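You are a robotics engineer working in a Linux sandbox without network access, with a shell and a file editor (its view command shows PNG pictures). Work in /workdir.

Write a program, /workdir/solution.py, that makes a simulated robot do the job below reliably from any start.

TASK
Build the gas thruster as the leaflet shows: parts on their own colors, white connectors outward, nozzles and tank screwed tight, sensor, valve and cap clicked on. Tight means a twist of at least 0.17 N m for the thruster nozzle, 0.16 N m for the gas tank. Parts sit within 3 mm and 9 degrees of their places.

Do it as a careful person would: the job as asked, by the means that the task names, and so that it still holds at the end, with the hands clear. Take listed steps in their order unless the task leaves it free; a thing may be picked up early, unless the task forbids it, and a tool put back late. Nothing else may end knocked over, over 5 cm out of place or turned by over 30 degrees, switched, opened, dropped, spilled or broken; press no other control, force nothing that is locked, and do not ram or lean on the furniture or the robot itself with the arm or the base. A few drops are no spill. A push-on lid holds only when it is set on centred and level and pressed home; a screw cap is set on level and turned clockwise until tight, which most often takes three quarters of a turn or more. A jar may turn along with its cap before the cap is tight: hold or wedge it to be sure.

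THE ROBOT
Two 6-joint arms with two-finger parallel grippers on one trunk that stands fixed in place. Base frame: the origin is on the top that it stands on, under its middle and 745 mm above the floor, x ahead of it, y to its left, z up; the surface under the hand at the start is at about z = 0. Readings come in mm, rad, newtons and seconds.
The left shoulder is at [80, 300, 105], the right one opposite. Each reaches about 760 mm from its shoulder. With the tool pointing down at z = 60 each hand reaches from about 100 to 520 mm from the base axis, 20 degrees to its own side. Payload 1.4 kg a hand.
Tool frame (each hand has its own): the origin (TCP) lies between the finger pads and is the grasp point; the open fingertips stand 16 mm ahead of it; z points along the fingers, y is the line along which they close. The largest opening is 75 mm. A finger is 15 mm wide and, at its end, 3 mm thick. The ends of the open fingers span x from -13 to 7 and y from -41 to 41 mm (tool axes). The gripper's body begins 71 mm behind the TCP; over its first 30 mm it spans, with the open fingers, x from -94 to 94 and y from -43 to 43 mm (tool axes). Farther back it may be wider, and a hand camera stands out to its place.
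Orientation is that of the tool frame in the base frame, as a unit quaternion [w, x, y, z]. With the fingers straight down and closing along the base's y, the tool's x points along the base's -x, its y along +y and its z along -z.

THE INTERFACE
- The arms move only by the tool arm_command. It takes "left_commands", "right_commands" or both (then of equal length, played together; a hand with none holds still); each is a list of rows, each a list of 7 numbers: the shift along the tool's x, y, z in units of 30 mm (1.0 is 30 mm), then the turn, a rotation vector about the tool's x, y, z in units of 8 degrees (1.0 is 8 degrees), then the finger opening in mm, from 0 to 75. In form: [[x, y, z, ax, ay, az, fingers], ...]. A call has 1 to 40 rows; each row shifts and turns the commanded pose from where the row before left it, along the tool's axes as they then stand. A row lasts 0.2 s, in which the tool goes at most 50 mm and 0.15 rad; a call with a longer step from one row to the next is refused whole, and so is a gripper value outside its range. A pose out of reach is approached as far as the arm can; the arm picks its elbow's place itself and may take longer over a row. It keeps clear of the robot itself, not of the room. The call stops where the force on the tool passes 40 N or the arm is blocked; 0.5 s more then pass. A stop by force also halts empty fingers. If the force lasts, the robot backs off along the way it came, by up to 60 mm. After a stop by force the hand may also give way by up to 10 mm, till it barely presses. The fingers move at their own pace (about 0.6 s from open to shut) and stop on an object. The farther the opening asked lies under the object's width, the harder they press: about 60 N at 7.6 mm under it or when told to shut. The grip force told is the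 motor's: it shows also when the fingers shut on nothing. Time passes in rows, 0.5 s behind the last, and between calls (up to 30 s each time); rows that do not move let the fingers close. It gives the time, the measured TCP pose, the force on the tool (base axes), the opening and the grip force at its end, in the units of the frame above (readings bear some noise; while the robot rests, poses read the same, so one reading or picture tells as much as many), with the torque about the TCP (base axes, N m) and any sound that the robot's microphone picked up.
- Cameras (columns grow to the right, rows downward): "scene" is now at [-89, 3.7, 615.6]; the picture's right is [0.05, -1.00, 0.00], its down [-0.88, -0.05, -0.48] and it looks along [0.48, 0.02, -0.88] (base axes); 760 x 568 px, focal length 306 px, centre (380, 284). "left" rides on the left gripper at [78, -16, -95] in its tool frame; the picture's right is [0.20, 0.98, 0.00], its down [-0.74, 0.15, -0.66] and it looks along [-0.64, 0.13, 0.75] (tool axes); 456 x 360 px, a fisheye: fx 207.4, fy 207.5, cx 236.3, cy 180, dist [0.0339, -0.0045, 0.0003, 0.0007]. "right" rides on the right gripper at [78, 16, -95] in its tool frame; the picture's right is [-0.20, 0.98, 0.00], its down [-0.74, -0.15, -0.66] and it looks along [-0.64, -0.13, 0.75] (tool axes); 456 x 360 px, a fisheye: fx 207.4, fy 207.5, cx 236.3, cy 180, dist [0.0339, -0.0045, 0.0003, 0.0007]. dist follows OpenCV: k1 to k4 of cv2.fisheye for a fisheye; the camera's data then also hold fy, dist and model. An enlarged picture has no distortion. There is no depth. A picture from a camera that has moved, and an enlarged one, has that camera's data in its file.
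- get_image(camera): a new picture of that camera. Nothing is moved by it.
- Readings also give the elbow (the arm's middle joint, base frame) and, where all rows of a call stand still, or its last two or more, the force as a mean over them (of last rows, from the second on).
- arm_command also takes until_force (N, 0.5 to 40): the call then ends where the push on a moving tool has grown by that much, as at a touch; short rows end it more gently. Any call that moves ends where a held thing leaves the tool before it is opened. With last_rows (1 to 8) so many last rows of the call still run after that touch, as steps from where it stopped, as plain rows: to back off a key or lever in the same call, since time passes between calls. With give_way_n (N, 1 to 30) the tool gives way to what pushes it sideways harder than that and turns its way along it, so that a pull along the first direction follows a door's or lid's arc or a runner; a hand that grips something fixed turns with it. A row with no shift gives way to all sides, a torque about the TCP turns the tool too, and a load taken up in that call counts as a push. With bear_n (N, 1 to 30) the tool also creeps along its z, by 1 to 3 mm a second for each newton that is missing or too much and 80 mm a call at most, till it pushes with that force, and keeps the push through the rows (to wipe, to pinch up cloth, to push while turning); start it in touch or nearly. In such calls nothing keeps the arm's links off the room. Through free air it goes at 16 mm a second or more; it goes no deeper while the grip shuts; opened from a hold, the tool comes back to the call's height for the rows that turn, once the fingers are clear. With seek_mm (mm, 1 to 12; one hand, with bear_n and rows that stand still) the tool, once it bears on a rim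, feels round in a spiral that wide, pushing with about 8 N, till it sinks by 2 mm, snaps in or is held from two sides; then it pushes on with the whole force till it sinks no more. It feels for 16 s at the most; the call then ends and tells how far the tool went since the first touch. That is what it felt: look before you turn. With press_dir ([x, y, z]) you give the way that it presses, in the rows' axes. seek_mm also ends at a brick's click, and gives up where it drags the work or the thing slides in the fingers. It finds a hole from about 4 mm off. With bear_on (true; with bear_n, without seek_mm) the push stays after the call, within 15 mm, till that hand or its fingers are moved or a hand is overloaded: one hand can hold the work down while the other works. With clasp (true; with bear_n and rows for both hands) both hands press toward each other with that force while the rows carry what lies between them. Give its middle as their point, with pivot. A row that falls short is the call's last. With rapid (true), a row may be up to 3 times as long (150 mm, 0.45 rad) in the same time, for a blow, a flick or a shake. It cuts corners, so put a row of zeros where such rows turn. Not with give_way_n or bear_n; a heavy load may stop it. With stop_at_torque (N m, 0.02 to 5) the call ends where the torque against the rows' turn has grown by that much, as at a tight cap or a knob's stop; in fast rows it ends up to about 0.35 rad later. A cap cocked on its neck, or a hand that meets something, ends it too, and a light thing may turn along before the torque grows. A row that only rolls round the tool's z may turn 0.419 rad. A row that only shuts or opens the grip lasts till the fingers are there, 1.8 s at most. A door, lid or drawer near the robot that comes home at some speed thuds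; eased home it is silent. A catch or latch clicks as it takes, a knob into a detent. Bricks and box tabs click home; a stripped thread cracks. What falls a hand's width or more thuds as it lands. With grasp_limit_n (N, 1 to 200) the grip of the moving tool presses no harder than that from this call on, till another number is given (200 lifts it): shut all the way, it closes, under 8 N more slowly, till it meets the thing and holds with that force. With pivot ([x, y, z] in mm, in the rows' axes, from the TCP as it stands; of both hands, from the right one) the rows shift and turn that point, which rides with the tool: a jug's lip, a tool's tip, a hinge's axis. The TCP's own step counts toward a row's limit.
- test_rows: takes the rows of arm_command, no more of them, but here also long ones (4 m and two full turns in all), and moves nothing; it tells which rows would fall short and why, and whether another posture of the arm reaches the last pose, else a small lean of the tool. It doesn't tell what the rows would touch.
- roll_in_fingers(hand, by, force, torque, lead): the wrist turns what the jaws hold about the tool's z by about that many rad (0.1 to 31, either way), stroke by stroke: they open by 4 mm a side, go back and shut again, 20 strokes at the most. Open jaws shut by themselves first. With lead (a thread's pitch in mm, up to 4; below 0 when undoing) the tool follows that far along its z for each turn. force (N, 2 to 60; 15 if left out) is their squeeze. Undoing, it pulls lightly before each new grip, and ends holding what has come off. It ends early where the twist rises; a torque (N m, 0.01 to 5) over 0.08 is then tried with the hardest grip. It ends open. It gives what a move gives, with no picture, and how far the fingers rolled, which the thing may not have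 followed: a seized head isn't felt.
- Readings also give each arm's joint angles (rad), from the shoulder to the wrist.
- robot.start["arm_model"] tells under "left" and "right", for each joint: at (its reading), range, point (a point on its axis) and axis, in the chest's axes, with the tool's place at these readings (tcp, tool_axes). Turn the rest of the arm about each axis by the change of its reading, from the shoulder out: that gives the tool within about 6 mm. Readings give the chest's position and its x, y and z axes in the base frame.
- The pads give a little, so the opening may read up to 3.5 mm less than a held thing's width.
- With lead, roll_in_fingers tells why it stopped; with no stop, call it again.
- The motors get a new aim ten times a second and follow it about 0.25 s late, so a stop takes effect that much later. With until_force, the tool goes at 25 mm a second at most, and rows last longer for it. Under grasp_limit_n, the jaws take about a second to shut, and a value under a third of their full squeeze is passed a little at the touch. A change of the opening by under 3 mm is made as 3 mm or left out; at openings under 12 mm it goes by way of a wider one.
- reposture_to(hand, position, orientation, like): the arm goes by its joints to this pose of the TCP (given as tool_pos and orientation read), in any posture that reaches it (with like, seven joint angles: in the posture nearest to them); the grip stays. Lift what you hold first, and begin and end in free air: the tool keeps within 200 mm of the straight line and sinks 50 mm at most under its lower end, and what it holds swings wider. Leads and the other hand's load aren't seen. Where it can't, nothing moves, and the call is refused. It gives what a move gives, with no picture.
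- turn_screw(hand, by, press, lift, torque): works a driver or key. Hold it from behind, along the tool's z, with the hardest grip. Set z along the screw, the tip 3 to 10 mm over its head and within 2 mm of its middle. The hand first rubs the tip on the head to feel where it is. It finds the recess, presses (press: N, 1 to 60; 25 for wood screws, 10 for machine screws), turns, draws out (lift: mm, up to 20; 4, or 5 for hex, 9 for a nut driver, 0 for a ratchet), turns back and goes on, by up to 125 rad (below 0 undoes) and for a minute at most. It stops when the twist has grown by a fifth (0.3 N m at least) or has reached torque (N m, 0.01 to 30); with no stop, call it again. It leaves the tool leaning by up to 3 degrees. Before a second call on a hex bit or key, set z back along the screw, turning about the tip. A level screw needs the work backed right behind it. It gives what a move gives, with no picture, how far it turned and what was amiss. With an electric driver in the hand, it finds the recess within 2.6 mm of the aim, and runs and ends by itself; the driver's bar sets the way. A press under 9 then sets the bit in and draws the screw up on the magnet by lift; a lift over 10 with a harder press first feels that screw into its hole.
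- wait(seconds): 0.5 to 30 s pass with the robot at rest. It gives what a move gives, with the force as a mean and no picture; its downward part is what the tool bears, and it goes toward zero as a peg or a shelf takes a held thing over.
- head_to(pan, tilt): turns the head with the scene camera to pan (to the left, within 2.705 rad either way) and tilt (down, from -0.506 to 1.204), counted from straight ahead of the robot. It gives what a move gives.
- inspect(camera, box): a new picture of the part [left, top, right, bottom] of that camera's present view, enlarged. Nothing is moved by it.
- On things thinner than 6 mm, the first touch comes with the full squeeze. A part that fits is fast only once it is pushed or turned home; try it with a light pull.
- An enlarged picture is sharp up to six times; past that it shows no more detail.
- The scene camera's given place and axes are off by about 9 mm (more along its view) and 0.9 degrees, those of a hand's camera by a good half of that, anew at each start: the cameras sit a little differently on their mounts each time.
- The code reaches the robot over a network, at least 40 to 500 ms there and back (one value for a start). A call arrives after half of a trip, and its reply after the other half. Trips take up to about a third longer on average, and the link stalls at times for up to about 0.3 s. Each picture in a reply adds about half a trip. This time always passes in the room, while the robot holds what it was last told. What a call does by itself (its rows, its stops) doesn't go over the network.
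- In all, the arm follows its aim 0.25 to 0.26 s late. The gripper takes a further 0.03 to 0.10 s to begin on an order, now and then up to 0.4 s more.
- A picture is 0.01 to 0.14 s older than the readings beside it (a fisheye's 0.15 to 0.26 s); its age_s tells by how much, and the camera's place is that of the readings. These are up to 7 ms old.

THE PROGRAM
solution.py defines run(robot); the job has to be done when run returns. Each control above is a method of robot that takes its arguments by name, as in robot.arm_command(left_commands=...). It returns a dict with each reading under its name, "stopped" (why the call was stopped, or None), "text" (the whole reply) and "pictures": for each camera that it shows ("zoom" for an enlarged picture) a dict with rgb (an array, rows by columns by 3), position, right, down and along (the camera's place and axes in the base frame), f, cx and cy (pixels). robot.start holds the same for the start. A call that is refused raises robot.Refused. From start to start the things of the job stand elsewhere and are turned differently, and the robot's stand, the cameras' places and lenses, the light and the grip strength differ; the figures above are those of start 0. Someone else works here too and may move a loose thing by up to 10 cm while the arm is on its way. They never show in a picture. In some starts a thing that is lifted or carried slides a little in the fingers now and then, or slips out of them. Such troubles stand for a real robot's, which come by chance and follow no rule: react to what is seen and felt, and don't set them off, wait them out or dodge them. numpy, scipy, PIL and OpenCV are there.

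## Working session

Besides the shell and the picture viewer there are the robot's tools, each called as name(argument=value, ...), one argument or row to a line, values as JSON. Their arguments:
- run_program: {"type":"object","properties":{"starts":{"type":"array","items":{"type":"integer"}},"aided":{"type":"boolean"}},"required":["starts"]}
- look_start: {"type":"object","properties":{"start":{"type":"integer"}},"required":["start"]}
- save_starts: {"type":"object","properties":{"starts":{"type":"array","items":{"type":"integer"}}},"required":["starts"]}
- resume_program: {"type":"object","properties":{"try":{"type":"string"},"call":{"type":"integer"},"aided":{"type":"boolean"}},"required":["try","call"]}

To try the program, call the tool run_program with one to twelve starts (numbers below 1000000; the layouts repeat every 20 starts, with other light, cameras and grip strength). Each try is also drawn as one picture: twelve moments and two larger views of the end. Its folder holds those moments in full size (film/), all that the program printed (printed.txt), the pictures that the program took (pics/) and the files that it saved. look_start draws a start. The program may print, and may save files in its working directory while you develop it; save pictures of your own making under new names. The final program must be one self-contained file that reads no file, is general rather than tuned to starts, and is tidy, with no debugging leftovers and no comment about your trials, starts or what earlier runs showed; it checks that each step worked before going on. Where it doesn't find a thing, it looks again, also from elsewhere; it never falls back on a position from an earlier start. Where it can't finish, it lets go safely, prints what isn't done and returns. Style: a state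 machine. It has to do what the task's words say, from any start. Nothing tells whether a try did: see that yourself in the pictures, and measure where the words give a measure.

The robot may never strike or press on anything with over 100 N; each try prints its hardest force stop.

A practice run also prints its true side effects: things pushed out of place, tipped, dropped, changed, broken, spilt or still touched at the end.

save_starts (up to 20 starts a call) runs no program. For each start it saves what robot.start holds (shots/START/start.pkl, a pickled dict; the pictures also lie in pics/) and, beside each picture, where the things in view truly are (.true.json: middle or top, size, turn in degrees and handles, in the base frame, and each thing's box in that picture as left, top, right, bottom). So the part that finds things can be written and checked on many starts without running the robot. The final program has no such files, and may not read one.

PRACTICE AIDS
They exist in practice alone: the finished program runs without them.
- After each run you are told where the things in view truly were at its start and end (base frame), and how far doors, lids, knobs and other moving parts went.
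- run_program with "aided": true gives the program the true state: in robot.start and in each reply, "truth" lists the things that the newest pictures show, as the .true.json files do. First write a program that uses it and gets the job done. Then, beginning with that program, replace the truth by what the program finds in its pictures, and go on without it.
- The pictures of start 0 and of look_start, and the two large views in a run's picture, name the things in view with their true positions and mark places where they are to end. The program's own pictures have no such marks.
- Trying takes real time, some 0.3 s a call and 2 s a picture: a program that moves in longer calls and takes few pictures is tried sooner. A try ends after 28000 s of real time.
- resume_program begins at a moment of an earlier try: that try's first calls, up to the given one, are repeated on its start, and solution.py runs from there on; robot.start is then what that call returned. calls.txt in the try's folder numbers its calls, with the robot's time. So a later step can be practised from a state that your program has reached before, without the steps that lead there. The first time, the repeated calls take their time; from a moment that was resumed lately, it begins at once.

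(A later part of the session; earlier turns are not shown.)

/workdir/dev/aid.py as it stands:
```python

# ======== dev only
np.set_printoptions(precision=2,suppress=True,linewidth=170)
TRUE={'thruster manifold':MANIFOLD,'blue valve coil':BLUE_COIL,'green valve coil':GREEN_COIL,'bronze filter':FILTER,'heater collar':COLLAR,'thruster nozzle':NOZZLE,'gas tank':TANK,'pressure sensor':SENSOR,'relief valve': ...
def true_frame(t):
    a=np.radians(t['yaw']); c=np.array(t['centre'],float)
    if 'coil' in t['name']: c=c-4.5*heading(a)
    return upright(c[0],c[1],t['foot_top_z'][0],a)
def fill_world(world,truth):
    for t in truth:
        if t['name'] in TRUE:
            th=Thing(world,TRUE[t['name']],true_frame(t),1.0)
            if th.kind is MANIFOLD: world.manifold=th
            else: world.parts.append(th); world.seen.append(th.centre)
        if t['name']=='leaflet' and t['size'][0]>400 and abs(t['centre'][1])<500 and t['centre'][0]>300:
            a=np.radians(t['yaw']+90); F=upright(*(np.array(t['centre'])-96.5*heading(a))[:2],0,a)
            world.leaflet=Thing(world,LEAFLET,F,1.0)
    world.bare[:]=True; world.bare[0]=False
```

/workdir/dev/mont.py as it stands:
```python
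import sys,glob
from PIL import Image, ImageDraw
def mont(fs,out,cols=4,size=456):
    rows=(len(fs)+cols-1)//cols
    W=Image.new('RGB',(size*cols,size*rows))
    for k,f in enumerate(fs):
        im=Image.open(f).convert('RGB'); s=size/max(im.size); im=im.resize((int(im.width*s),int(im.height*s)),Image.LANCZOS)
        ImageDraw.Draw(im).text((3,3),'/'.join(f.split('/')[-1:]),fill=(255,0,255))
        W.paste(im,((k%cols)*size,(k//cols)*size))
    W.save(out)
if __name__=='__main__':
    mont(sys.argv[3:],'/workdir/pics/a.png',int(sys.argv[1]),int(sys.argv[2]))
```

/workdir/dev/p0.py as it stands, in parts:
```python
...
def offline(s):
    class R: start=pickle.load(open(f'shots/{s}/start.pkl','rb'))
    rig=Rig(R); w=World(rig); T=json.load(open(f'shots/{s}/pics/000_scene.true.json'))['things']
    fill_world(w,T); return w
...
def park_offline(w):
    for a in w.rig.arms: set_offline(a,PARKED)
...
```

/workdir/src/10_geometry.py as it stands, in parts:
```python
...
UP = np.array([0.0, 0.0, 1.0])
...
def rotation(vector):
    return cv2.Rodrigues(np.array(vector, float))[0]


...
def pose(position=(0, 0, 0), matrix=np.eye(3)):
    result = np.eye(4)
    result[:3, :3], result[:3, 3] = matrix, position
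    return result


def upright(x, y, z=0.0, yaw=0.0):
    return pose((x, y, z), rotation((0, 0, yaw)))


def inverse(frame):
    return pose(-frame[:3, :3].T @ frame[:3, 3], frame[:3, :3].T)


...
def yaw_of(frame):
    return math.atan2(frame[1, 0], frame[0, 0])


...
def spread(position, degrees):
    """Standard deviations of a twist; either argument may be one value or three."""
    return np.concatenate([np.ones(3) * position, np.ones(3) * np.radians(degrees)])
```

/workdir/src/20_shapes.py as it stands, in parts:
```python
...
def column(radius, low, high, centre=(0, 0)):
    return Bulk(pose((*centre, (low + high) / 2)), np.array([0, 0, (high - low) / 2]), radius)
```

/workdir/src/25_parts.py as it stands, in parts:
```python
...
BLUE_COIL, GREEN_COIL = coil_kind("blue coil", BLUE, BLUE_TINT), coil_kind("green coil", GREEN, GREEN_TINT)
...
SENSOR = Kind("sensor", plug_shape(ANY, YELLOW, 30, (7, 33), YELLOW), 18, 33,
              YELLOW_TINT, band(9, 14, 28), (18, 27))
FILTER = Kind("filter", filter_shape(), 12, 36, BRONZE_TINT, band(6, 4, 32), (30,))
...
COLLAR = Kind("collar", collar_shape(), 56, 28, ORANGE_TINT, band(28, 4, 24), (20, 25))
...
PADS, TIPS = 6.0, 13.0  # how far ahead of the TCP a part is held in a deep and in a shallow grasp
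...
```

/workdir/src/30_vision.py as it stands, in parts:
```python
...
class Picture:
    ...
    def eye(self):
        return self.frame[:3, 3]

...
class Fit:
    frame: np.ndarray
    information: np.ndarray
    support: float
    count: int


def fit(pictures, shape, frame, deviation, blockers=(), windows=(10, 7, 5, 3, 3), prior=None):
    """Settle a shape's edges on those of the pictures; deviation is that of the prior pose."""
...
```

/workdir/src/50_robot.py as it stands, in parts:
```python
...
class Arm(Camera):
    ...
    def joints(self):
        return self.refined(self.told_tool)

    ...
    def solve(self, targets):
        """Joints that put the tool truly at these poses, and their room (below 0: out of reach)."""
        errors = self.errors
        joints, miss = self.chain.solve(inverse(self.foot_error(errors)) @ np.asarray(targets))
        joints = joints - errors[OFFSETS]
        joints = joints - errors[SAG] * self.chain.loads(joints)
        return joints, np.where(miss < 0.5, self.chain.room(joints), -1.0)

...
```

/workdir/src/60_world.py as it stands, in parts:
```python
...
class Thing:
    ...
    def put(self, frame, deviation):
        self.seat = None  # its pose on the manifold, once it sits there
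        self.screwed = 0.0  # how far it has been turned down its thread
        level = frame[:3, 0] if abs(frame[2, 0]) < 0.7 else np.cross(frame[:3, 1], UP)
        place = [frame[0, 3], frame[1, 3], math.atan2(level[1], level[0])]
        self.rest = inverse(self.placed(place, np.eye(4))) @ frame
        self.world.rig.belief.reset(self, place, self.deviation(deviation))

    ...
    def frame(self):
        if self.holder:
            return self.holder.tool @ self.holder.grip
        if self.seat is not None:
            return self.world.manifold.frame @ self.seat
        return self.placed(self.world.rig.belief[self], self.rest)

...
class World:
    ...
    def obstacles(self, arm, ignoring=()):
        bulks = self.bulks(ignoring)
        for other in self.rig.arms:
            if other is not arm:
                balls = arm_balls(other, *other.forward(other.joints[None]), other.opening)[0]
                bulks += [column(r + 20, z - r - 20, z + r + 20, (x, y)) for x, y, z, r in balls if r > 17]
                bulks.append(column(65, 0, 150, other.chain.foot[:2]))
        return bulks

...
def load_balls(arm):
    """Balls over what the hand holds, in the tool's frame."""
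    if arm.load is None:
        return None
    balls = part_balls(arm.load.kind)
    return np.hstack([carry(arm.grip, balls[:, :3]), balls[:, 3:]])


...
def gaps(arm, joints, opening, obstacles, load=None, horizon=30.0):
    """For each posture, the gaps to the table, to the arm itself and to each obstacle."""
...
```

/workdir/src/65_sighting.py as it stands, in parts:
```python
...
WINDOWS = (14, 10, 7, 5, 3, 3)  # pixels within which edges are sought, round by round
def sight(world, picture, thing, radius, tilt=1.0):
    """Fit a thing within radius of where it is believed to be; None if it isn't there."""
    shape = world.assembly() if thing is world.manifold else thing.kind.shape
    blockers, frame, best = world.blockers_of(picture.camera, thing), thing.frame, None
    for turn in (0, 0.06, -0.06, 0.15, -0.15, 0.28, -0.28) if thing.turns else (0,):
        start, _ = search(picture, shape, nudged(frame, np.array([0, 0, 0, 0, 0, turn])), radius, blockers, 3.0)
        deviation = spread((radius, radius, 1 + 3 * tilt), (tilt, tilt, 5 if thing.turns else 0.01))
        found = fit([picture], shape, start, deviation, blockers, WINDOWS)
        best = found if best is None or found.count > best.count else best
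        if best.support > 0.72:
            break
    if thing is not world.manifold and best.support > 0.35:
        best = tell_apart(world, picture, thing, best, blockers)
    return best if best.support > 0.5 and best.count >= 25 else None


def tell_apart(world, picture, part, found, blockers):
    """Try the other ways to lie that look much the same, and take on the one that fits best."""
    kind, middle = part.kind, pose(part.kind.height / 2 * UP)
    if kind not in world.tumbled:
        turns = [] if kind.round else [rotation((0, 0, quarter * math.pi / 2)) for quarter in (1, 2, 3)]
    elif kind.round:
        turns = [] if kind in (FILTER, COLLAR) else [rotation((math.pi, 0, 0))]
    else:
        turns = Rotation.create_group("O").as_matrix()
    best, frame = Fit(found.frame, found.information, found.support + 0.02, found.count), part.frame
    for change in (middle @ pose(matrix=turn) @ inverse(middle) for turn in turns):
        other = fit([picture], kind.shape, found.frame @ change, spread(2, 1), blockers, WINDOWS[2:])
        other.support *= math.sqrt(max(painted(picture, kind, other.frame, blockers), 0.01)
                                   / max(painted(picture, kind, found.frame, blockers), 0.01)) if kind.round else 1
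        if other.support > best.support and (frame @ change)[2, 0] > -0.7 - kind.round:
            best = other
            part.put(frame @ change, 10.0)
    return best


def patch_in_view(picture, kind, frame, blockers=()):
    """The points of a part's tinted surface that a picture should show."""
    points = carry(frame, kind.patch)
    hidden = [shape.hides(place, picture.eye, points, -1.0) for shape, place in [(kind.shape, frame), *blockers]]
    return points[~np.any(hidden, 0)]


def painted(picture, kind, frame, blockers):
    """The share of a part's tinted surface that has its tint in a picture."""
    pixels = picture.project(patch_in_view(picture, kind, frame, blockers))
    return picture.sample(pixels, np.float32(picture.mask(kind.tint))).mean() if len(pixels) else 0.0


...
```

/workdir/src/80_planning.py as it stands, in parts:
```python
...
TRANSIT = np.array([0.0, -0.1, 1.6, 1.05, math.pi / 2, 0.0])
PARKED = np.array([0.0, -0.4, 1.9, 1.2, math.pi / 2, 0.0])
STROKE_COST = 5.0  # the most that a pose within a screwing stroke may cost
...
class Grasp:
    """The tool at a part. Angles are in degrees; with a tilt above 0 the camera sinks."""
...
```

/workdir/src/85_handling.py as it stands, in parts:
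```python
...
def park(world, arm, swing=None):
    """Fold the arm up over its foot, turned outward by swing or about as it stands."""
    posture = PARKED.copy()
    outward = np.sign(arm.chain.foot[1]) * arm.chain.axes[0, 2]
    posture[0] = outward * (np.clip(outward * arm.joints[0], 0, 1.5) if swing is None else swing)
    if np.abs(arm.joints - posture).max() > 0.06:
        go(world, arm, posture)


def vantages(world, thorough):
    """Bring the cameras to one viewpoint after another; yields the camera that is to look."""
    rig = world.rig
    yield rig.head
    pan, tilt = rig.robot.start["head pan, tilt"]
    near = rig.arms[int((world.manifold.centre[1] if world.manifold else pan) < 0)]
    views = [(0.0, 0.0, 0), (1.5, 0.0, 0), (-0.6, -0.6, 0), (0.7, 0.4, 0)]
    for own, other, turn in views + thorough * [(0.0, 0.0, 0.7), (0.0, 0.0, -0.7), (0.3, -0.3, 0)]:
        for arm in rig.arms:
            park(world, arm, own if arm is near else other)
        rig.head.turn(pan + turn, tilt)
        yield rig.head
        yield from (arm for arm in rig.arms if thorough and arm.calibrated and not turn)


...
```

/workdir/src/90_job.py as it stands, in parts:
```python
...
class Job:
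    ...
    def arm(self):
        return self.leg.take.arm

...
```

```bash
cd /workdir; grep -H "TROUBLE" runs/0{18,19,20,21,23,24}*/log.txt | grep -v "fell short\|no way is found" | sed 's/runs.//; s/.log.txt//' | cut -c1-150 | head -70
```

```text
018_start0:[117 137s] TROUBLE the blue coil jams 23 mm over its seat
018_start0:[217 270s] TROUBLE the green coil jams 23 mm over its seat
018_start0:[353 417s] TROUBLE the left arm cannot reach that far
018_start0:[399 482s] TROUBLE the left arm cannot reach that far
018_start0:[448 555s] TROUBLE arm_command was refused: row 1 steps farther than a row can; nothing moved
018_start0:[490 626s] TROUBLE arm_command was refused: row 1 steps farther than a row can; nothing moved
018_start0:[541 712s] TROUBLE arm_command was refused: row 1 steps farther than a row can; nothing moved
018_start0:[592 785s] TROUBLE the manifold is not where it was
018_start0:[632 841s] TROUBLE the manifold is not where it was
018_start0:[708 986s] TROUBLE the manifold is not where it was
018_start0:[745 1038s] TROUBLE the manifold is not where it was
018_start0:[783 1092s] TROUBLE the manifold is not where it was
018_start0:[811 1129s] TROUBLE the manifold is not where it was
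018_start0:[846 1180s] TROUBLE the manifold is not where it was
018_start0:[890 1240s] TROUBLE the manifold is not where it was
018_start0:[930 1292s] TROUBLE the manifold is not where it was
018_start12:[77 100s] TROUBLE the blue coil jams 23 mm over its seat
018_start12:[106 132s] TROUBLE the blue coil jams 23 mm over its seat
018_start12:[131 161s] TROUBLE the blue coil jams 23 mm over its seat
018_start12:[148 190s] TROUBLE the blue coil is not where it was
018_start12:[322 411s] TROUBLE the blue coil jams 2 mm over its seat
018_start12:[347 441s] TROUBLE the blue coil jams 23 mm over its seat
018_start12:[373 470s] TROUBLE the blue coil jams 2 mm over its seat
018_start12:[440 557s] TROUBLE the blue coil is not where it was
018_start12:[449 577s] TROUBLE the left arm cannot reach that far
018_start12:[461 600s] TROUBLE the blue coil or something by it is in the way of the fingers
018_start12:[463 603s] TROUBLE the left arm cannot reach that far
018_start12:[742 1050s] TROUBLE arm_command was refused: row 1 steps farther than a row can; nothing moved
018_start12:[791 1129s] TROUBLE arm_command was refused: row 1 steps farther than a row can; nothing moved
018_start12:[828 1187s] TROUBLE the manifold is not where it was
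018_start12:[868 1246s] TROUBLE the manifold is not where it was
018_start12:[870 1249s] TROUBLE the left arm cannot reach that far
018_start12:[902 1289s] TROUBLE the manifold is not where it was
018_start12:[904 1293s] TROUBLE the left arm cannot reach that far
018_start12:[932 1334s] TROUBLE the manifold is not where it was
018_start12:[977 1404s] TROUBLE the manifold is not where it was
018_start12:[979 1407s] TROUBLE the left arm cannot reach that far
018_start12:[1017 1464s] TROUBLE the nozzle has left the fingers
018_start12:[1075 1559s] TROUBLE the manifold is not where it was
018_start12:[1136 1655s] TROUBLE the manifold is not where it was
018_start12:[1182 1729s] TROUBLE arm_command was refused: row 1 steps farther than a row can; nothing moved
019_start6:[48 64s] TROUBLE the blue coil is not where it was
019_start6:[50 67s] TROUBLE the left arm cannot reach that far
020_start10:[299 460s] TROUBLE arm_command was refused: row 1 steps farther than a row can; nothing moved
020_start10:[300 460s] TROUBLE arm_command was refused: row 1 steps farther than a row can; nothing moved
020_start10:[301 460s] TROUBLE arm_command was refused: row 1 steps farther than a row can; nothing moved
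020_start10:[302 460s] TROUBLE arm_command was refused: row 1 steps farther than a row can; nothing moved
020_start10:[303 460s] TROUBLE arm_command was refused: row 1 steps farther than a row can; nothing moved
020_start10:[304 460s] TROUBLE arm_command was refused: row 1 steps farther than a row can; nothing moved
020_start10:[305 460s] TROUBLE arm_command was refused: row 1 steps farther than a row can; nothing moved
020_start10:[306 460s] TROUBLE arm_command was refused: row 1 steps farther than a row can; nothing moved
020_start10:[307 460s] TROUBLE arm_command was refused: row 1 steps farther than a row can; nothing moved
020_start10:[308 460s] TROUBLE arm_command was refused: row 1 steps farther than a row can; nothing moved
020_start10:[309 460s] TROUBLE arm_command was refused: row 1 steps farther than a row can; nothing moved
020_start10:[310 460s] TROUBLE arm_command was refused: row 1 steps farther than a row can; nothing moved
020_start10:[311 460s] TROUBLE arm_command was refused: row 1 steps farther than a row can; nothing moved
020_start10:[312 460s] TROUBLE arm_command was refused: row 1 steps farther than a row can; nothing moved
020_start9:[62 73s] TROUBLE the blue coil is not where it was
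020_start9:[245 385s] TROUBLE the valve sticks 8 mm over its seat
021_start1:[681 1170s] TROUBLE the sensor does not sit in the fingers as it should
021_start1:[684 1172s] TROUBLE the sensor does not sit in the fingers as it should
021_start1:[687 1175s] TROUBLE the sensor does not sit in the fingers as it should
021_start3:[197 303s] TROUBLE the blue coil or something by it is in the way of the fingers
021_start3:[213 329s] TROUBLE the blue coil did not come between the fingers
021_start3:[230 357s] TROUBLE the blue coil or something by it is in the way of the fingers
021_start3:[263 429s] TROUBLE the blue coil sticks 6 mm over its seat
021_start3:[281 477s] TROUBLE the blue coil sticks 6 mm over its seat
021_start3:[298 519s] TROUBLE the blue coil sticks 6 mm over its seat
021_start3:[321 563s] TROUBLE the blue coil has left the fingers
021_start3:[456 806s] TROUBLE the nozzle does not sit in the fingers as it should
```

```bash
cd /workdir; grep -H "TROUBLE" runs/0{21,23,24}*/log.txt | grep -v "fell short\|no way is found" | sed 's/runs.//; s/.log.txt//' | cut -c1-150 | tail -n +11; grep -n -B12 -A25 "tank has left" runs/024_start52/log.txt | cut -c1-220
```

```text
021_start3:[456 806s] TROUBLE the nozzle does not sit in the fingers as it should
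021_start4:[739 1359s] TROUBLE the cap does not click
021_start4:[765 1402s] TROUBLE the cap does not click
021_start4:[791 1444s] TROUBLE the cap does not click
021_start4:[817 1486s] TROUBLE the cap does not click
021_start4:[843 1528s] TROUBLE the cap does not click
021_start4:[869 1567s] TROUBLE the cap does not click
021_start4:[895 1602s] TROUBLE the cap does not click
021_start4:[921 1645s] TROUBLE the cap does not click
021_start4:[952 1695s] TROUBLE the cap does not click
021_start4:[979 1738s] TROUBLE the cap does not click
021_start4:[1005 1778s] TROUBLE the cap does not click
021_start4:[1032 1817s] TROUBLE the cap does not click
021_start4:[1059 1860s] TROUBLE the cap does not click
021_start4:[1085 1902s] TROUBLE the cap does not click
023_start42:[17 0s] TROUBLE the left arm finds no clear way
023_start42:[17 0s] TROUBLE the left arm finds no clear way
023_start42:[17 0s] TROUBLE the left arm finds no clear way
023_start42:[17 0s] TROUBLE the left arm finds no clear way
023_start42:[17 0s] TROUBLE the left arm finds no clear way
023_start42:[17 0s] TROUBLE the left arm finds no clear way
023_start42:[17 0s] TROUBLE the left arm finds no clear way
023_start42:[17 0s] TROUBLE the left arm finds no clear way
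023_start42:[17 0s] TROUBLE the left arm finds no clear way
023_start42:[17 0s] TROUBLE the left arm finds no clear way
023_start42:[17 0s] TROUBLE the left arm finds no clear way
023_start42:[17 0s] TROUBLE the left arm finds no clear way
023_start42:[17 0s] TROUBLE the left arm finds no clear way
023_start42:[17 0s] TROUBLE the left arm finds no clear way
023_start42:[17 0s] TROUBLE the left arm finds no clear way
023_start42:[17 0s] TROUBLE the left arm finds no clear way
024_start43:[320 360s] TROUBLE the blue coil lies another way than it seemed
024_start43:[336 387s] TROUBLE the blue coil or something by it is in the way of the fingers
024_start43:[431 489s] TROUBLE the blue coil did not come between the fingers
024_start46:[1100 1608s] TROUBLE the collar or something by it is in the way of the fingers
024_start52:[211 303s] TROUBLE the blue coil did not come between the fingers
024_start52:[816 1388s] TROUBLE the tank has left the fingers
024_start56:[209 329s] TROUBLE the green coil lies another way than it seemed
024_start56:[713 1288s] TROUBLE the sensor or something by it is in the way of the fingers
024_start56:[922 1513s] TROUBLE the filter is not where it was
024_start58:[127 168s] TROUBLE the blue coil lies another way than it seemed
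024_start58:[146 195s] TROUBLE the blue coil does not sit in the fingers as it should
024_start58:[150 209s] TROUBLE the blue coil has left the fingers
461-[802 1366s]  check l manifold s0.85 n1047 moved [-0.18  0.15 -0.01] local [-0.09 -0.04  0.11 -0.01  0.04 -0.  ]
462-[803 1366s] check_seat s0.90 n44 [-0.2   0.02 -0.25  0.18 -0.07 -0.  ]
463-[803 1366s] == TICK_OFF
464-[803 1366s] == TAKE_STOCK
465-[804 1371s] == CHOOSE
466-[804 1371s] plan_leg 0.4s tank r tilt27 lev58 spin0 at[ 277. -238.] c1.5 -> r tilt27 lev58 spin270 stroke75 at[335. 103.] c8.2 SEAT
467-[804 1371s] == FETCH
468-[807 1374s] check r tank s0.85 n281 moved [0.85 0.3  0.  ] local [-0.21  0.1   0.54 -0.01 -0.24  0.  ]
469-[812 1381s] close_on gap 47.1 grip vs plan [-0.5   0.   -0.68]
470-[815 1384s] check_load tank s0.91 n253 gap 47.1 change [ 0.34 -0.18  0.16 -0.02  0.02  0.02]
471-[815 1384s] == CARRY
472-[816 1388s]    * arm_command {} stopped in row 6 (right hand): the held thing left the tool; the commanded pose is now the measured one {}
473:[816 1388s] TROUBLE the tank has left the fingers
474-[816 1388s] == RECOVER
475-[818 1390s] == TAKE_STOCK
476-[819 1392s] == SEARCH
477-[821 1392s]   found scene tank(279,-170) LYING m0.51
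478-[857 1428s] == TAKE_STOCK
479-[857 1428s] == CHOOSE
480-[857 1428s] plan_leg 1.4s tank l tilt-45 lev58 spin0 at[ 285. -196.] c2.4 -> l tilt-45 lev58 spin180 at[220. -30.] c2.7 STOP
481-[857 1428s] == FETCH
482-[860 1437s] check l tank s0.50 n143 moved [1.83 2.03 1.09] local [ 1.04 -1.77 -2.41  0.68  0.17  0.86]
483-[867 1447s] close_on gap 46.8 grip vs plan [ 0.48 -0.   -0.03]
484-[870 1450s] check_load tank s0.57 n92 gap 46.8 change [ 2.74 -0.58  1.13  0.11  1.84  0.23]
485-[870 1450s] == SET_ASIDE
486-[872 1459s]   take_aim moved [-2.01  0.92 -4.86  0.18  1.27  0.26] F [ 0.1 -0.4  0.1] Tz -0.01
487-[874 1464s] sink to -9 () {} calls 1 foot [-0.35 -2.19  3.89] lead [  1.84   2.35 -11.  ] F [-3.6  0.6  4.3] Tz 0.06
488-[878 1469s] check l tank s0.81 n217 moved [-7.37  1.23  0.  ] local [-0.72  0.15  0.88 -0.02 -0.22  0.02]
489-[878 1469s] == TAKE_STOCK
490-[879 1476s] == CHOOSE
491-[879 1476s] plan_leg 0.4s tank l tilt9 lev58 spin300 at[215. -30.] c1.0 -> l tilt9 lev58 spin210 stroke150 at[337. 103.] c3.9 SEAT
492-[879 1476s] == FETCH
493-[882 1481s] check l tank s0.87 n251 moved [-0.12 -0.39  0.  ] local [-0.18 -0.31  0.3  -0.29 -0.19  0.01]
494-[886 1487s] close_on gap 46.8 grip vs plan [ 0.41 -0.   -0.09]
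495-[889 1490s] check_load tank s0.84 n213 gap 46.8 change [-1.03  0.45 -0.43  0.07 -0.52 -0.02]
496-[889 1490s] == CARRY
497-[890 1496s] == INSERT
498-[891 1496s] check_load tank s0.84 n213 gap 46.8 change [-0.04 -0.01 -0.09 -0.01 -0.08  0.  ]
```

```bash
cd /workdir; show(){ awk -v a=$2 -v b=$3 '{n=substr($1,2)+0} n>=a&&n<=b' runs/$1/log.txt | grep -v "== \(TAKE_STOCK\|CHOOSE\|FETCH\|RECOVER\)" | cut -c1-210; echo; }; show 024_start43 316 345; show 024_start43 420 462; show 024_start46 1088 1115;  show 024_start52 178 225; show 024_start56 700 730
```

```text
[316 346s] check_seat s0.73 n70 [-0.37  0.29 -0.44  1.04 -0.03  0.57]
[316 346s] == TICK_OFF
[317 350s] plan_leg 3.9s blue coil r tilt-18 lev20 spin90 across at[ 147. -239.] c5.5 -> r tilt-18 lev20 spin90 across at[ 329. -461.] c7.4 SEAT
[320 360s]    lookalike [  0.   0.   0.  -0.  -0. -90.] s0.72 -> 0.90
[320 360s] check r blue coil s0.90 n115 moved [  3.41  -4.41 -89.59] local [ 0.01  0.01 -0.22 -0.77  0.3   0.01]
[320 360s] TROUBLE the blue coil lies another way than it seemed
[324 369s] plan_leg 4.2s blue coil r tilt-36 lev14 spin180 at[ 150. -243.] c2.3 -> r tilt-36 lev14 spin180 at[160. -90.] c2.0 STOP
[327 379s] check r blue coil s0.88 n79 moved [-0.02  0.29  0.03] local [ 0.02  0.53  0.25 -0.26  0.25  0.04]
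[336 387s] TROUBLE the blue coil or something by it is in the way of the fingers
[340 396s] == SEARCH
[341 396s]   found scene blue coil(150,-242) m0.78
[342 396s]   found scene blue coil(150,-242) m0.79 -blue coil
[343 396s]   found scene cap(206,-234) m0.90 -cap

[420 452s]   found right tank(443,-481) m0.80 -tank
[423 452s]   found right nozzle(399,-611) m0.89 tank(443,-481) m0.83 -nozzle -tank
[424 452s]   found right collar(391,-803) m0.77
[424 452s] plan_leg 4.0s blue coil r tilt-18 lev20 spin90 across slant at[ 150. -242.] c7.0 -> r tilt-18 lev20 spin90 across at[ 329. -461.] c7.4 SEAT
[427 484s] check r blue coil s0.88 n134 moved [-0.53  0.37  0.  ] local [-0.09  0.05  0.12 -0.31  0.44  0.01]
[431 489s] close_on FAILED: the blue coil did not come between the fingers 
[431 489s] TROUBLE the blue coil did not come between the fingers
[435 497s] == SEARCH
[436 497s]   found scene blue coil(150,-242) m0.77
[436 497s] plan_leg 3.6s blue coil r tilt-27 lev14 spin180 slant at[ 150. -242.] c5.3 -> r tilt-27 lev14 spin180 at[220. -90.] c1.6 STOP
[439 508s] check r blue coil s0.97 n126 moved [ 0.62 -0.31  0.14] local [ 0.06 -0.05  0.19 -0.38  0.42  0.14]
[443 513s] close_on gap 23.8 grip vs plan [-0.53 -0.   -0.06]
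[446 517s] check_load blue coil s0.72 n69 gap 23.4 change [ 0.49  0.4  -0.17  1.29  1.71 -0.7 ]
[446 517s] == SET_ASIDE
[450 529s] sink to -9 () {} calls 1 foot [ 0.71  2.32 -1.32] lead [-2.03 -1.7  -5.6 ] F [-1.7 -0.8  3.6] Tz -0.02
[454 533s] check r blue coil s0.88 n80 moved [0.42 0.16 0.57] local [ 0.   -0.05 -0.79 -0.05  0.11  0.19]
[455 538s] plan_leg 0.4s blue coil r tilt0 lev20 spin0 at[222. -87.] c1.2 -> r tilt0 lev20 spin0 at[ 329. -461.] c2.8 SEAT
[458 543s] check r blue coil s0.84 n124 moved [-0.05  0.24  0.22] local [-0.2   0.58 -0.5   0.48  0.33  0.31]

[1088 1592s] plan_leg 0.4s collar l tilt0 lev20 spin165 at[ 119. -164.] c2.8 -> l tilt0 lev20 spin240 at[175. 124.] c1.7 SEAT
[1091 1599s] check l collar s0.97 n278 moved [ 0.55  0.01 -0.  ] local [ 0.18  0.02  0.17 -0.06 -0.01 -0.  ]
[1100 1608s] TROUBLE the collar or something by it is in the way of the fingers
[1104 1618s] == SEARCH
[1105 1618s]   found scene collar(119,-164) m0.66
[1105 1618s] plan_leg 0.4s collar r tilt-9 lev20 spin45 at[ 119. -164.] c0.8 -> r tilt-9 lev20 spin150 at[175. 124.] c3.8 SEAT
[1108 1626s] check r collar s0.94 n262 moved [-0.79 -0.92 -0.  ] local [-0.51 -0.29  1.49 -0.18  0.18  0.  ]
[1112 1631s] close_on gap 54.9 grip vs plan [-0.58  0.   -0.84]
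[1115 1634s] check_load collar s0.96 n229 gap 54.9 change [ 0.79  0.86 -1.4  -0.2   0.32 -0.07]
[1115 1634s] == CARRY

[178 239s] check_seat s0.91 n85 [ 0.25 -0.01 -0.6  -0.05 -0.63 -0.67]
[178 239s] == TICK_OFF
[179 246s] plan_leg 4.2s blue coil l tilt45 lev14 spin180 at[581. 360.] c3.3 -> l tilt45 lev14 spin180 at[220. -30.] c2.5 STOP
[182 256s] check l blue coil s0.79 n127 moved [ 0.03  0.9  -0.01] local [-0.35  0.25  0.17  0.1  -0.45 -0.05]
[192 266s] close_on gap 23.4 grip vs plan [-0.66 -0.   -0.84]
[195 269s] check_load blue coil s0.60 n65 gap 23.4 change [-0.33  0.1   0.03 -0.18  0.41  0.  ]
[195 269s] == SET_ASIDE
[199 281s] sink to -9 () {} calls 1 foot [-0.48 -0.82 -0.09] lead [ 0.9   2.06 -7.84] F [0.1 6.8 4.1] Tz -0.08
[203 285s] check l blue coil s0.82 n132 moved [-0.1  -0.02 -0.75] local [ 0.39  0.04 -0.28 -0.44 -0.31 -0.26]
[204 290s] plan_leg 0.4s blue coil l tilt9 lev20 spin0 at[220. -31.] c2.4 -> l tilt9 lev20 spin0 at[398.  57.] c3.0 SEAT
[207 298s] check l blue coil s0.89 n128 moved [0.96 0.64 0.16] local [ 0.53  0.67  0.38 -0.36  0.66  0.18]
[211 303s] close_on FAILED: the blue coil did not come between the fingers 
[211 303s] TROUBLE the blue coil did not come between the fingers
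[215 314s] == SEARCH
[217 314s]   found scene blue coil(149,-64) m0.92
[217 314s] plan_leg 0.4s blue coil l tilt9 lev20 spin0 at[149. -64.] c1.6 -> l tilt9 lev20 spin0 at[398.  57.] c3.0 SEAT
[220 325s] check l blue coil s0.91 n130 moved [-0.33  0.08  0.27] local [ 0.16  0.03  0.38 -0.38  0.58  0.26]

[701 1270s] plan_leg 0.5s sensor l tilt0 lev18 spin165 at[ 121. -158.] c1.3 -> l tilt0 lev18 spin345 at[347. -72.] c3.8 SEAT
[704 1278s] check l sensor s0.64 n65 moved [-0.67 -1.05  0.  ] local [-0.3  -0.17 -0.37 -0.24 -0.12  0.02]
[713 1288s] TROUBLE the sensor or something by it is in the way of the fingers
[717 1299s] == SEARCH
```

```bash
cd /workdir; cat > dev/r1.py <<'EOF'
exec(open('/workdir/dev/p0.py').read().split("if __name__")[0])
for s,hand,kind,xy,yaw,g in ((6,0,COLLAR,(119,-164),0,(20,PADS,0,165)),(16,0,SENSOR,(121,-158),0,(18,PADS,0,165)),(3,1,BLUE_COIL,(150,-243),None,(14,PADS,-36,180))):
    w=offline(s); park_offline(w); a=w.rig.arms[hand]
    p=min(w.parts,key=lambda p:np.linalg.norm(p.frame[:2,3]-xy)); print(p.kind.name,p.frame[:2,3],np.degrees(yaw_of(p.frame)))
    T=upright(*xy,0,yaw_of(p.frame) if yaw is None else yaw)@Grasp(kind,*g).frame
    q,room=a.solve([T]); print(q,room,T[:3,:].round(2)); G=gaps(a,q,Grasp(kind,*g).opening,w.obstacles(a,[p]),horizon=99)[0]; print(G[:2],np.sort(G[2:])[:5])
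EOF
python3 dev/r1.py; sed -n 1091,1103p runs/024_start46/calls.txt;  sed -n 704,714p runs/024_start56/calls.txt; sed -n 327,337p runs/024_start43/calls.txt; python3 dev/mont.py 3 500 runs/024_start46/o_1091.jpg runs/024_start56/o_0704.jpg runs/024_start43/o_0327.jpg runs/024_start43/o_0427.jpg runs/024_start43/o_0439.jpg runs/024_start52/o_0860.jpg
```

```text
collar [ 124. -163.] -160.0
[[ 1.53  0.75  1.16  1.21  1.57 -1.87]] [0.19] [[   0.97   -0.26    0.    119.  ]
 [  -0.26   -0.97    0.   -164.  ]
 [   0.      0.     -1.     26.  ]]
[11 54] [ 9 16 19 36 37]
sensor [ 126. -158.] 37.0
[[ 1.53  0.73  1.21  1.19  1.57 -1.87]] [0.19] [[   0.97   -0.26    0.    121.  ]
 [  -0.26   -0.97    0.   -158.  ]
 [   0.      0.     -1.     24.  ]]
[ 9 56] [15 22 22 40 42]
blue coil [ 149.46 -243.77] -70.0
[[ 1.34  0.11  2.47  1.1   1.9  -0.49]] [0.43] [[   0.28   -0.94    0.2   148.79]
 [  -0.76   -0.34   -0.55 -239.69]
 [   0.59    0.     -0.81   18.85]]
[5 9] [24 86 99 99 99]
1091 1599.5 s inspect
1092 1600.4 s reposture_to
1093 1601.3 s arm_command
1094 1603.2 s arm_command
1095 1604.4 s arm_command
1096 1605.2 s arm_command
1097 1606.0 s arm_command
1098 1606.8 s arm_command
1099 1607.7 s arm_command
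1100 1608.5 s arm_command
1101 1609.3 s reposture_to
1102 1610.5 s arm_command
1103 1612.0 s arm_command
704 1278.2 s inspect
705 1279.2 s reposture_to
706 1280.1 s arm_command
707 1281.8 s arm_command
708 1283.1 s arm_command
709 1284.0 s arm_command
710 1284.9 s arm_command
711 1285.8 s arm_command
712 1286.7 s arm_command
713 1287.6 s arm_command
714 1288.5 s reposture_to
327 378.7 s inspect
328 379.8 s reposture_to
329 380.7 s arm_command
330 382.2 s arm_command
331 383.1 s arm_command
332 383.9 s arm_command
333 384.8 s arm_command
334 385.7 s arm_command
335 386.6 s arm_command
336 387.4 s arm_command
337 388.3 s reposture_to
```

View /workdir/pics/a.png

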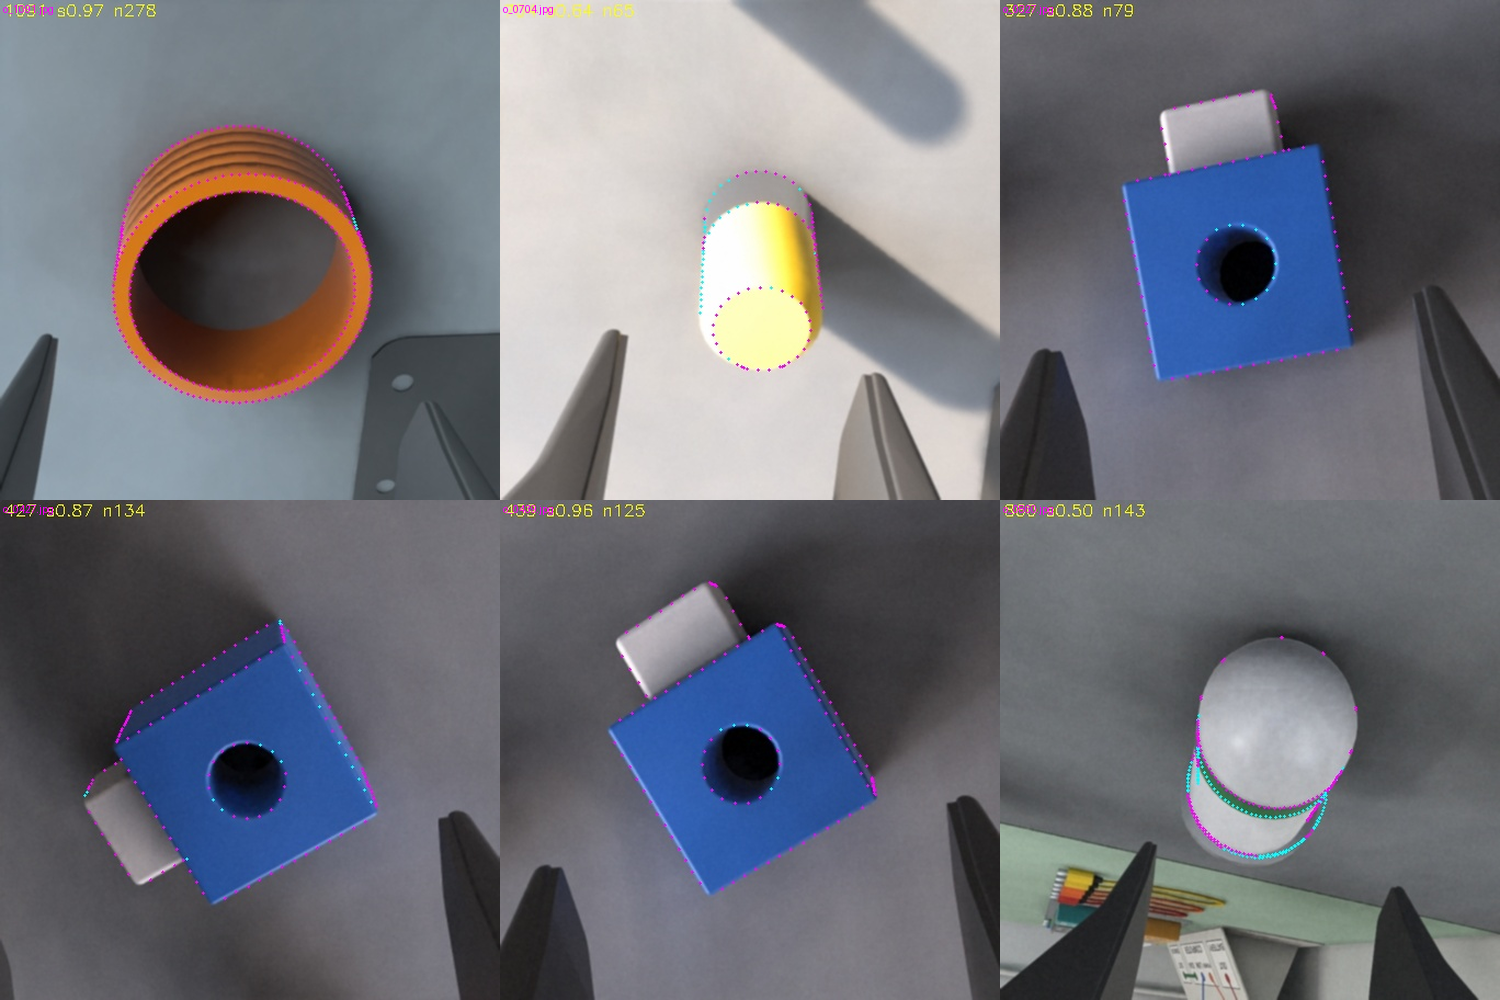

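```bash
cd /workdir; python3 - <<'EOF'
import re
def sub(f,a,b,n=1):
    s=open(f).read(); assert s.count(a)>=1,(f,a); open(f,'w').write(s.replace(a,b) if n==0 else s.replace(a,b,n))
sub('src/80_planning.py','PARKED = np.array([0.0, -0.4, 1.9, 1.2, math.pi / 2, 0.0])','PARKED = np.array([0.0, -0.72, 2.0, 1.4, math.pi / 2, 0.0])')
sub('src/85_handling.py','''    """Fold the arm up over its foot, turned outward by swing or about as it stands."""
    posture = PARKED.copy()
    outward = np.sign(arm.chain.foot[1]) * arm.chain.axes[0, 2]
    posture[0] = outward * (np.clip(outward * arm.joints[0], 0, 1.5) if swing is None else swing)
    if np.abs''','''    """Fold the arm up over its foot, turned outward by swing or about as it stands, if there is room."""
    outward = np.sign(arm.chain.foot[1]) * arm.chain.axes[0, 2]
    swing = np.clip(outward * arm.joints[0], 0, 1.5) if swing is None else swing
    changes = np.linspace(-1, 1, 11)
    postures = PARKED + np.outer(outward * (swing + changes), np.eye(6)[0])
    room = gaps(arm, postures, arm.opening, world.obstacles(arm), load_balls(arm), 20)[:, 2:].min(1)
    posture = postures[np.argmax(room - 10 * np.abs(changes))]
    if np.abs''')
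sub('src/85_handling.py','''        for arm in rig.arms:
            park(world, arm, own if arm is near else other)
''','''        for arm in rig.arms:
            with contextlib.suppress(Trouble):
                park(world, arm, own if arm is near else other)
''')
sub('src/60_world.py','column(r + 20, z - r - 20, z + r + 20, (x, y))','column(r + 32, z - r - 32, z + r + 32, (x, y))')
sub('src/60_world.py','column(65, 0, 150, other','column(80, 0, 150, other')
sub('src/30_vision.py','''    support: float
    count: int
''','''    support: float  # the share of the edge samples that are found
    count: int  # how many those are

    @property
    def evidence(self):
        """The samples found beyond those that chance would give."""
        return self.count * (1 - 0.3 / max(self.support, 0.01))
''')
s=open('src/65_sighting.py').read()
a=s.index('def tell_apart'); b=s.index('def patch_in_view')
s=s[:a]+'''def tell_apart(picture, kind, found, blockers, tumbled, bias=0.0):
    """Try the other ways to lie that look much the same; gives the change to the best one, and its fit."""
    if not tumbled:
        turns = [] if kind.round else [rotation((0, 0, quarter * math.pi / 2)) for quarter in (1, 2, 3)]
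    elif kind.round:
        turns = [] if kind in (FILTER, COLLAR) else [rotation((math.pi, 0, 0))]
    else:
        turns = Rotation.create_group("O").as_matrix()

    def rate(one):
        return one.evidence * math.sqrt(painted(picture, kind, one.frame, blockers) + 0.01)

    middle, best = pose(kind.height / 2 * UP), (rate(found) + bias, None, found)
    for change in (middle @ pose(matrix=turn) @ inverse(middle) for turn in turns):
        if kind.round or (found.frame @ change)[2, 0] > -0.7:
            other = fit([picture], kind.shape, found.frame @ change, spread(2, 1), blockers, WINDOWS[2:])
            best = max(best, (rate(other), change, other), key=lambda one: one[0])
    return best[1:]


'''+s[b:]
s=s.replace('''        best = tell_apart(world, picture, thing, best, blockers)
''','''        change, best = tell_apart(picture, thing.kind, best, blockers, thing.kind in world.tumbled, bias=5)
        if change is not None:
            thing.put(settled(thing.kind, frame @ change), 10.0)
''')
open('src/65_sighting.py','w').write(s)
EOF
sed -n 1,20p src/65_sighting.py; cat dev/tank.py | head -30
```

```text
# ---------------------------------------------------------------- sighting known things

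WINDOWS = (14, 10, 7, 5, 3, 3)  # pixels within which edges are sought, round by round


def sight(world, picture, thing, radius, tilt=1.0):
    """Fit a thing within radius of where it is believed to be; None if it isn't there."""
    shape = world.assembly() if thing is world.manifold else thing.kind.shape
    blockers, frame, best = world.blockers_of(picture.camera, thing), thing.frame, None
    for turn in (0, 0.06, -0.06, 0.15, -0.15, 0.28, -0.28) if thing.turns else (0,):
        start, _ = search(picture, shape, nudged(frame, np.array([0, 0, 0, 0, 0, turn])), radius, blockers, 3.0)
        deviation = spread((radius, radius, 1 + 3 * tilt), (tilt, tilt, 5 if thing.turns else 0.01))
        found = fit([picture], shape, start, deviation, blockers, WINDOWS)
        best = found if best is None or found.count > best.count else best
        if best.support > 0.72:
            break
    if thing is not world.manifold and best.support > 0.35:
        change, best = tell_apart(picture, thing.kind, best, blockers, thing.kind in world.tumbled, bias=5)
        if change is not None:
            thing.put(settled(thing.kind, frame @ change), 10.0)
exec(open('/workdir/dev/lib.py').read())
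from scipy.optimize import least_squares
def shape(p):
    fb,ft,b0,b1,dz,rn,rb=p
    dome=[(24*math.cos(a),dz+(98-dz)*math.sin(a),ANY) for a in np.radians(range(0,90,6))]
    return Shape([Lathe([(rn,0,None),(rn,fb,None),(28,fb+.01,None),(28,ft,None),(24,ft+.01,ANY),*dome])],
      [ring((0,0,0),rn,BRASS),ring((0,0,fb),28,ANY),ring((0,0,ft),28,ANY),ring((0,0,b0),rb,GREEN,-UP),ring((0,0,b1),rb,GREEN,UP)])
st=pickle.load(open('shots/7/start.pkl','rb'))
w,x,y,z=st['left_orientation']; mount=inverse(pose(st['left_tool_pos'],Rotation.from_quat([x,y,z,w]).as_matrix()))@camera_frame(st['pictures']['left'])
P=[]
for n in('239','242'):
    d=load(f'runs/014_start7/pics/{n}_zoom.png'); print(d.keys()); P.append(d)
d=P[0]; full=P[0]
plain=camera_frame(d)
pic=Picture(d,np.eye(4))
# initial pose: by search over the direction
G=inverse(Grasp(TANK,58,24,0).frame); c=inverse(mount)@G
cen=carry(c,(0,0,50)); ax=unit(cen); R=Rotation.align_vectors([ax],[[0,0,1]])[0].as_matrix()
F=pose(matrix=R.T)@c
p=np.array([16,20,59.5,68.5,74,16,24.1])
f=fit([pic],TANK.shape,F,spread(5,5),windows=(30,20,14,10,7,5,3,3)); print(f.support,f.count); F=f.frame
ims=[overlay(pic,[(shape(p),F)],2)]
for it,wd in enumerate((12,10,8,6,5,4,3,3)):
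    sh=shape(p); Pt,N,C,u,stp=pic.trace(sh,F,()); off,s=find_edges(pic,u,unit(stp),C,wd); tgt=u+off[:,None]*unit(stp); nrm=unit(stp); ok=s>.012
    def res(x):
        _,_,_,u2,_=pic.trace(shape(x[6:]),nudged(F,x[:6]*[1,1,1,.02,.02,.02]),())
        k=np.argmin(np.linalg.norm(u[ok,None]-u2[None],axis=-1),1)
        return np.r_[np.sum((u2[k]-tgt[ok])*nrm[ok],1),.1*x[:6],.1*(x[6:]-p)]
    r=least_squares(res,np.r_[np.zeros(6),p],loss='cauchy',f_scale=wd/4,diff_step=None,x_scale=1,max_nfev=8)
    F=nudged(F,r.x[:6]*[1,1,1,.02,.02,.02]); p=r.x[6:]; print(p,np.median(np.abs(r.fun)))
```

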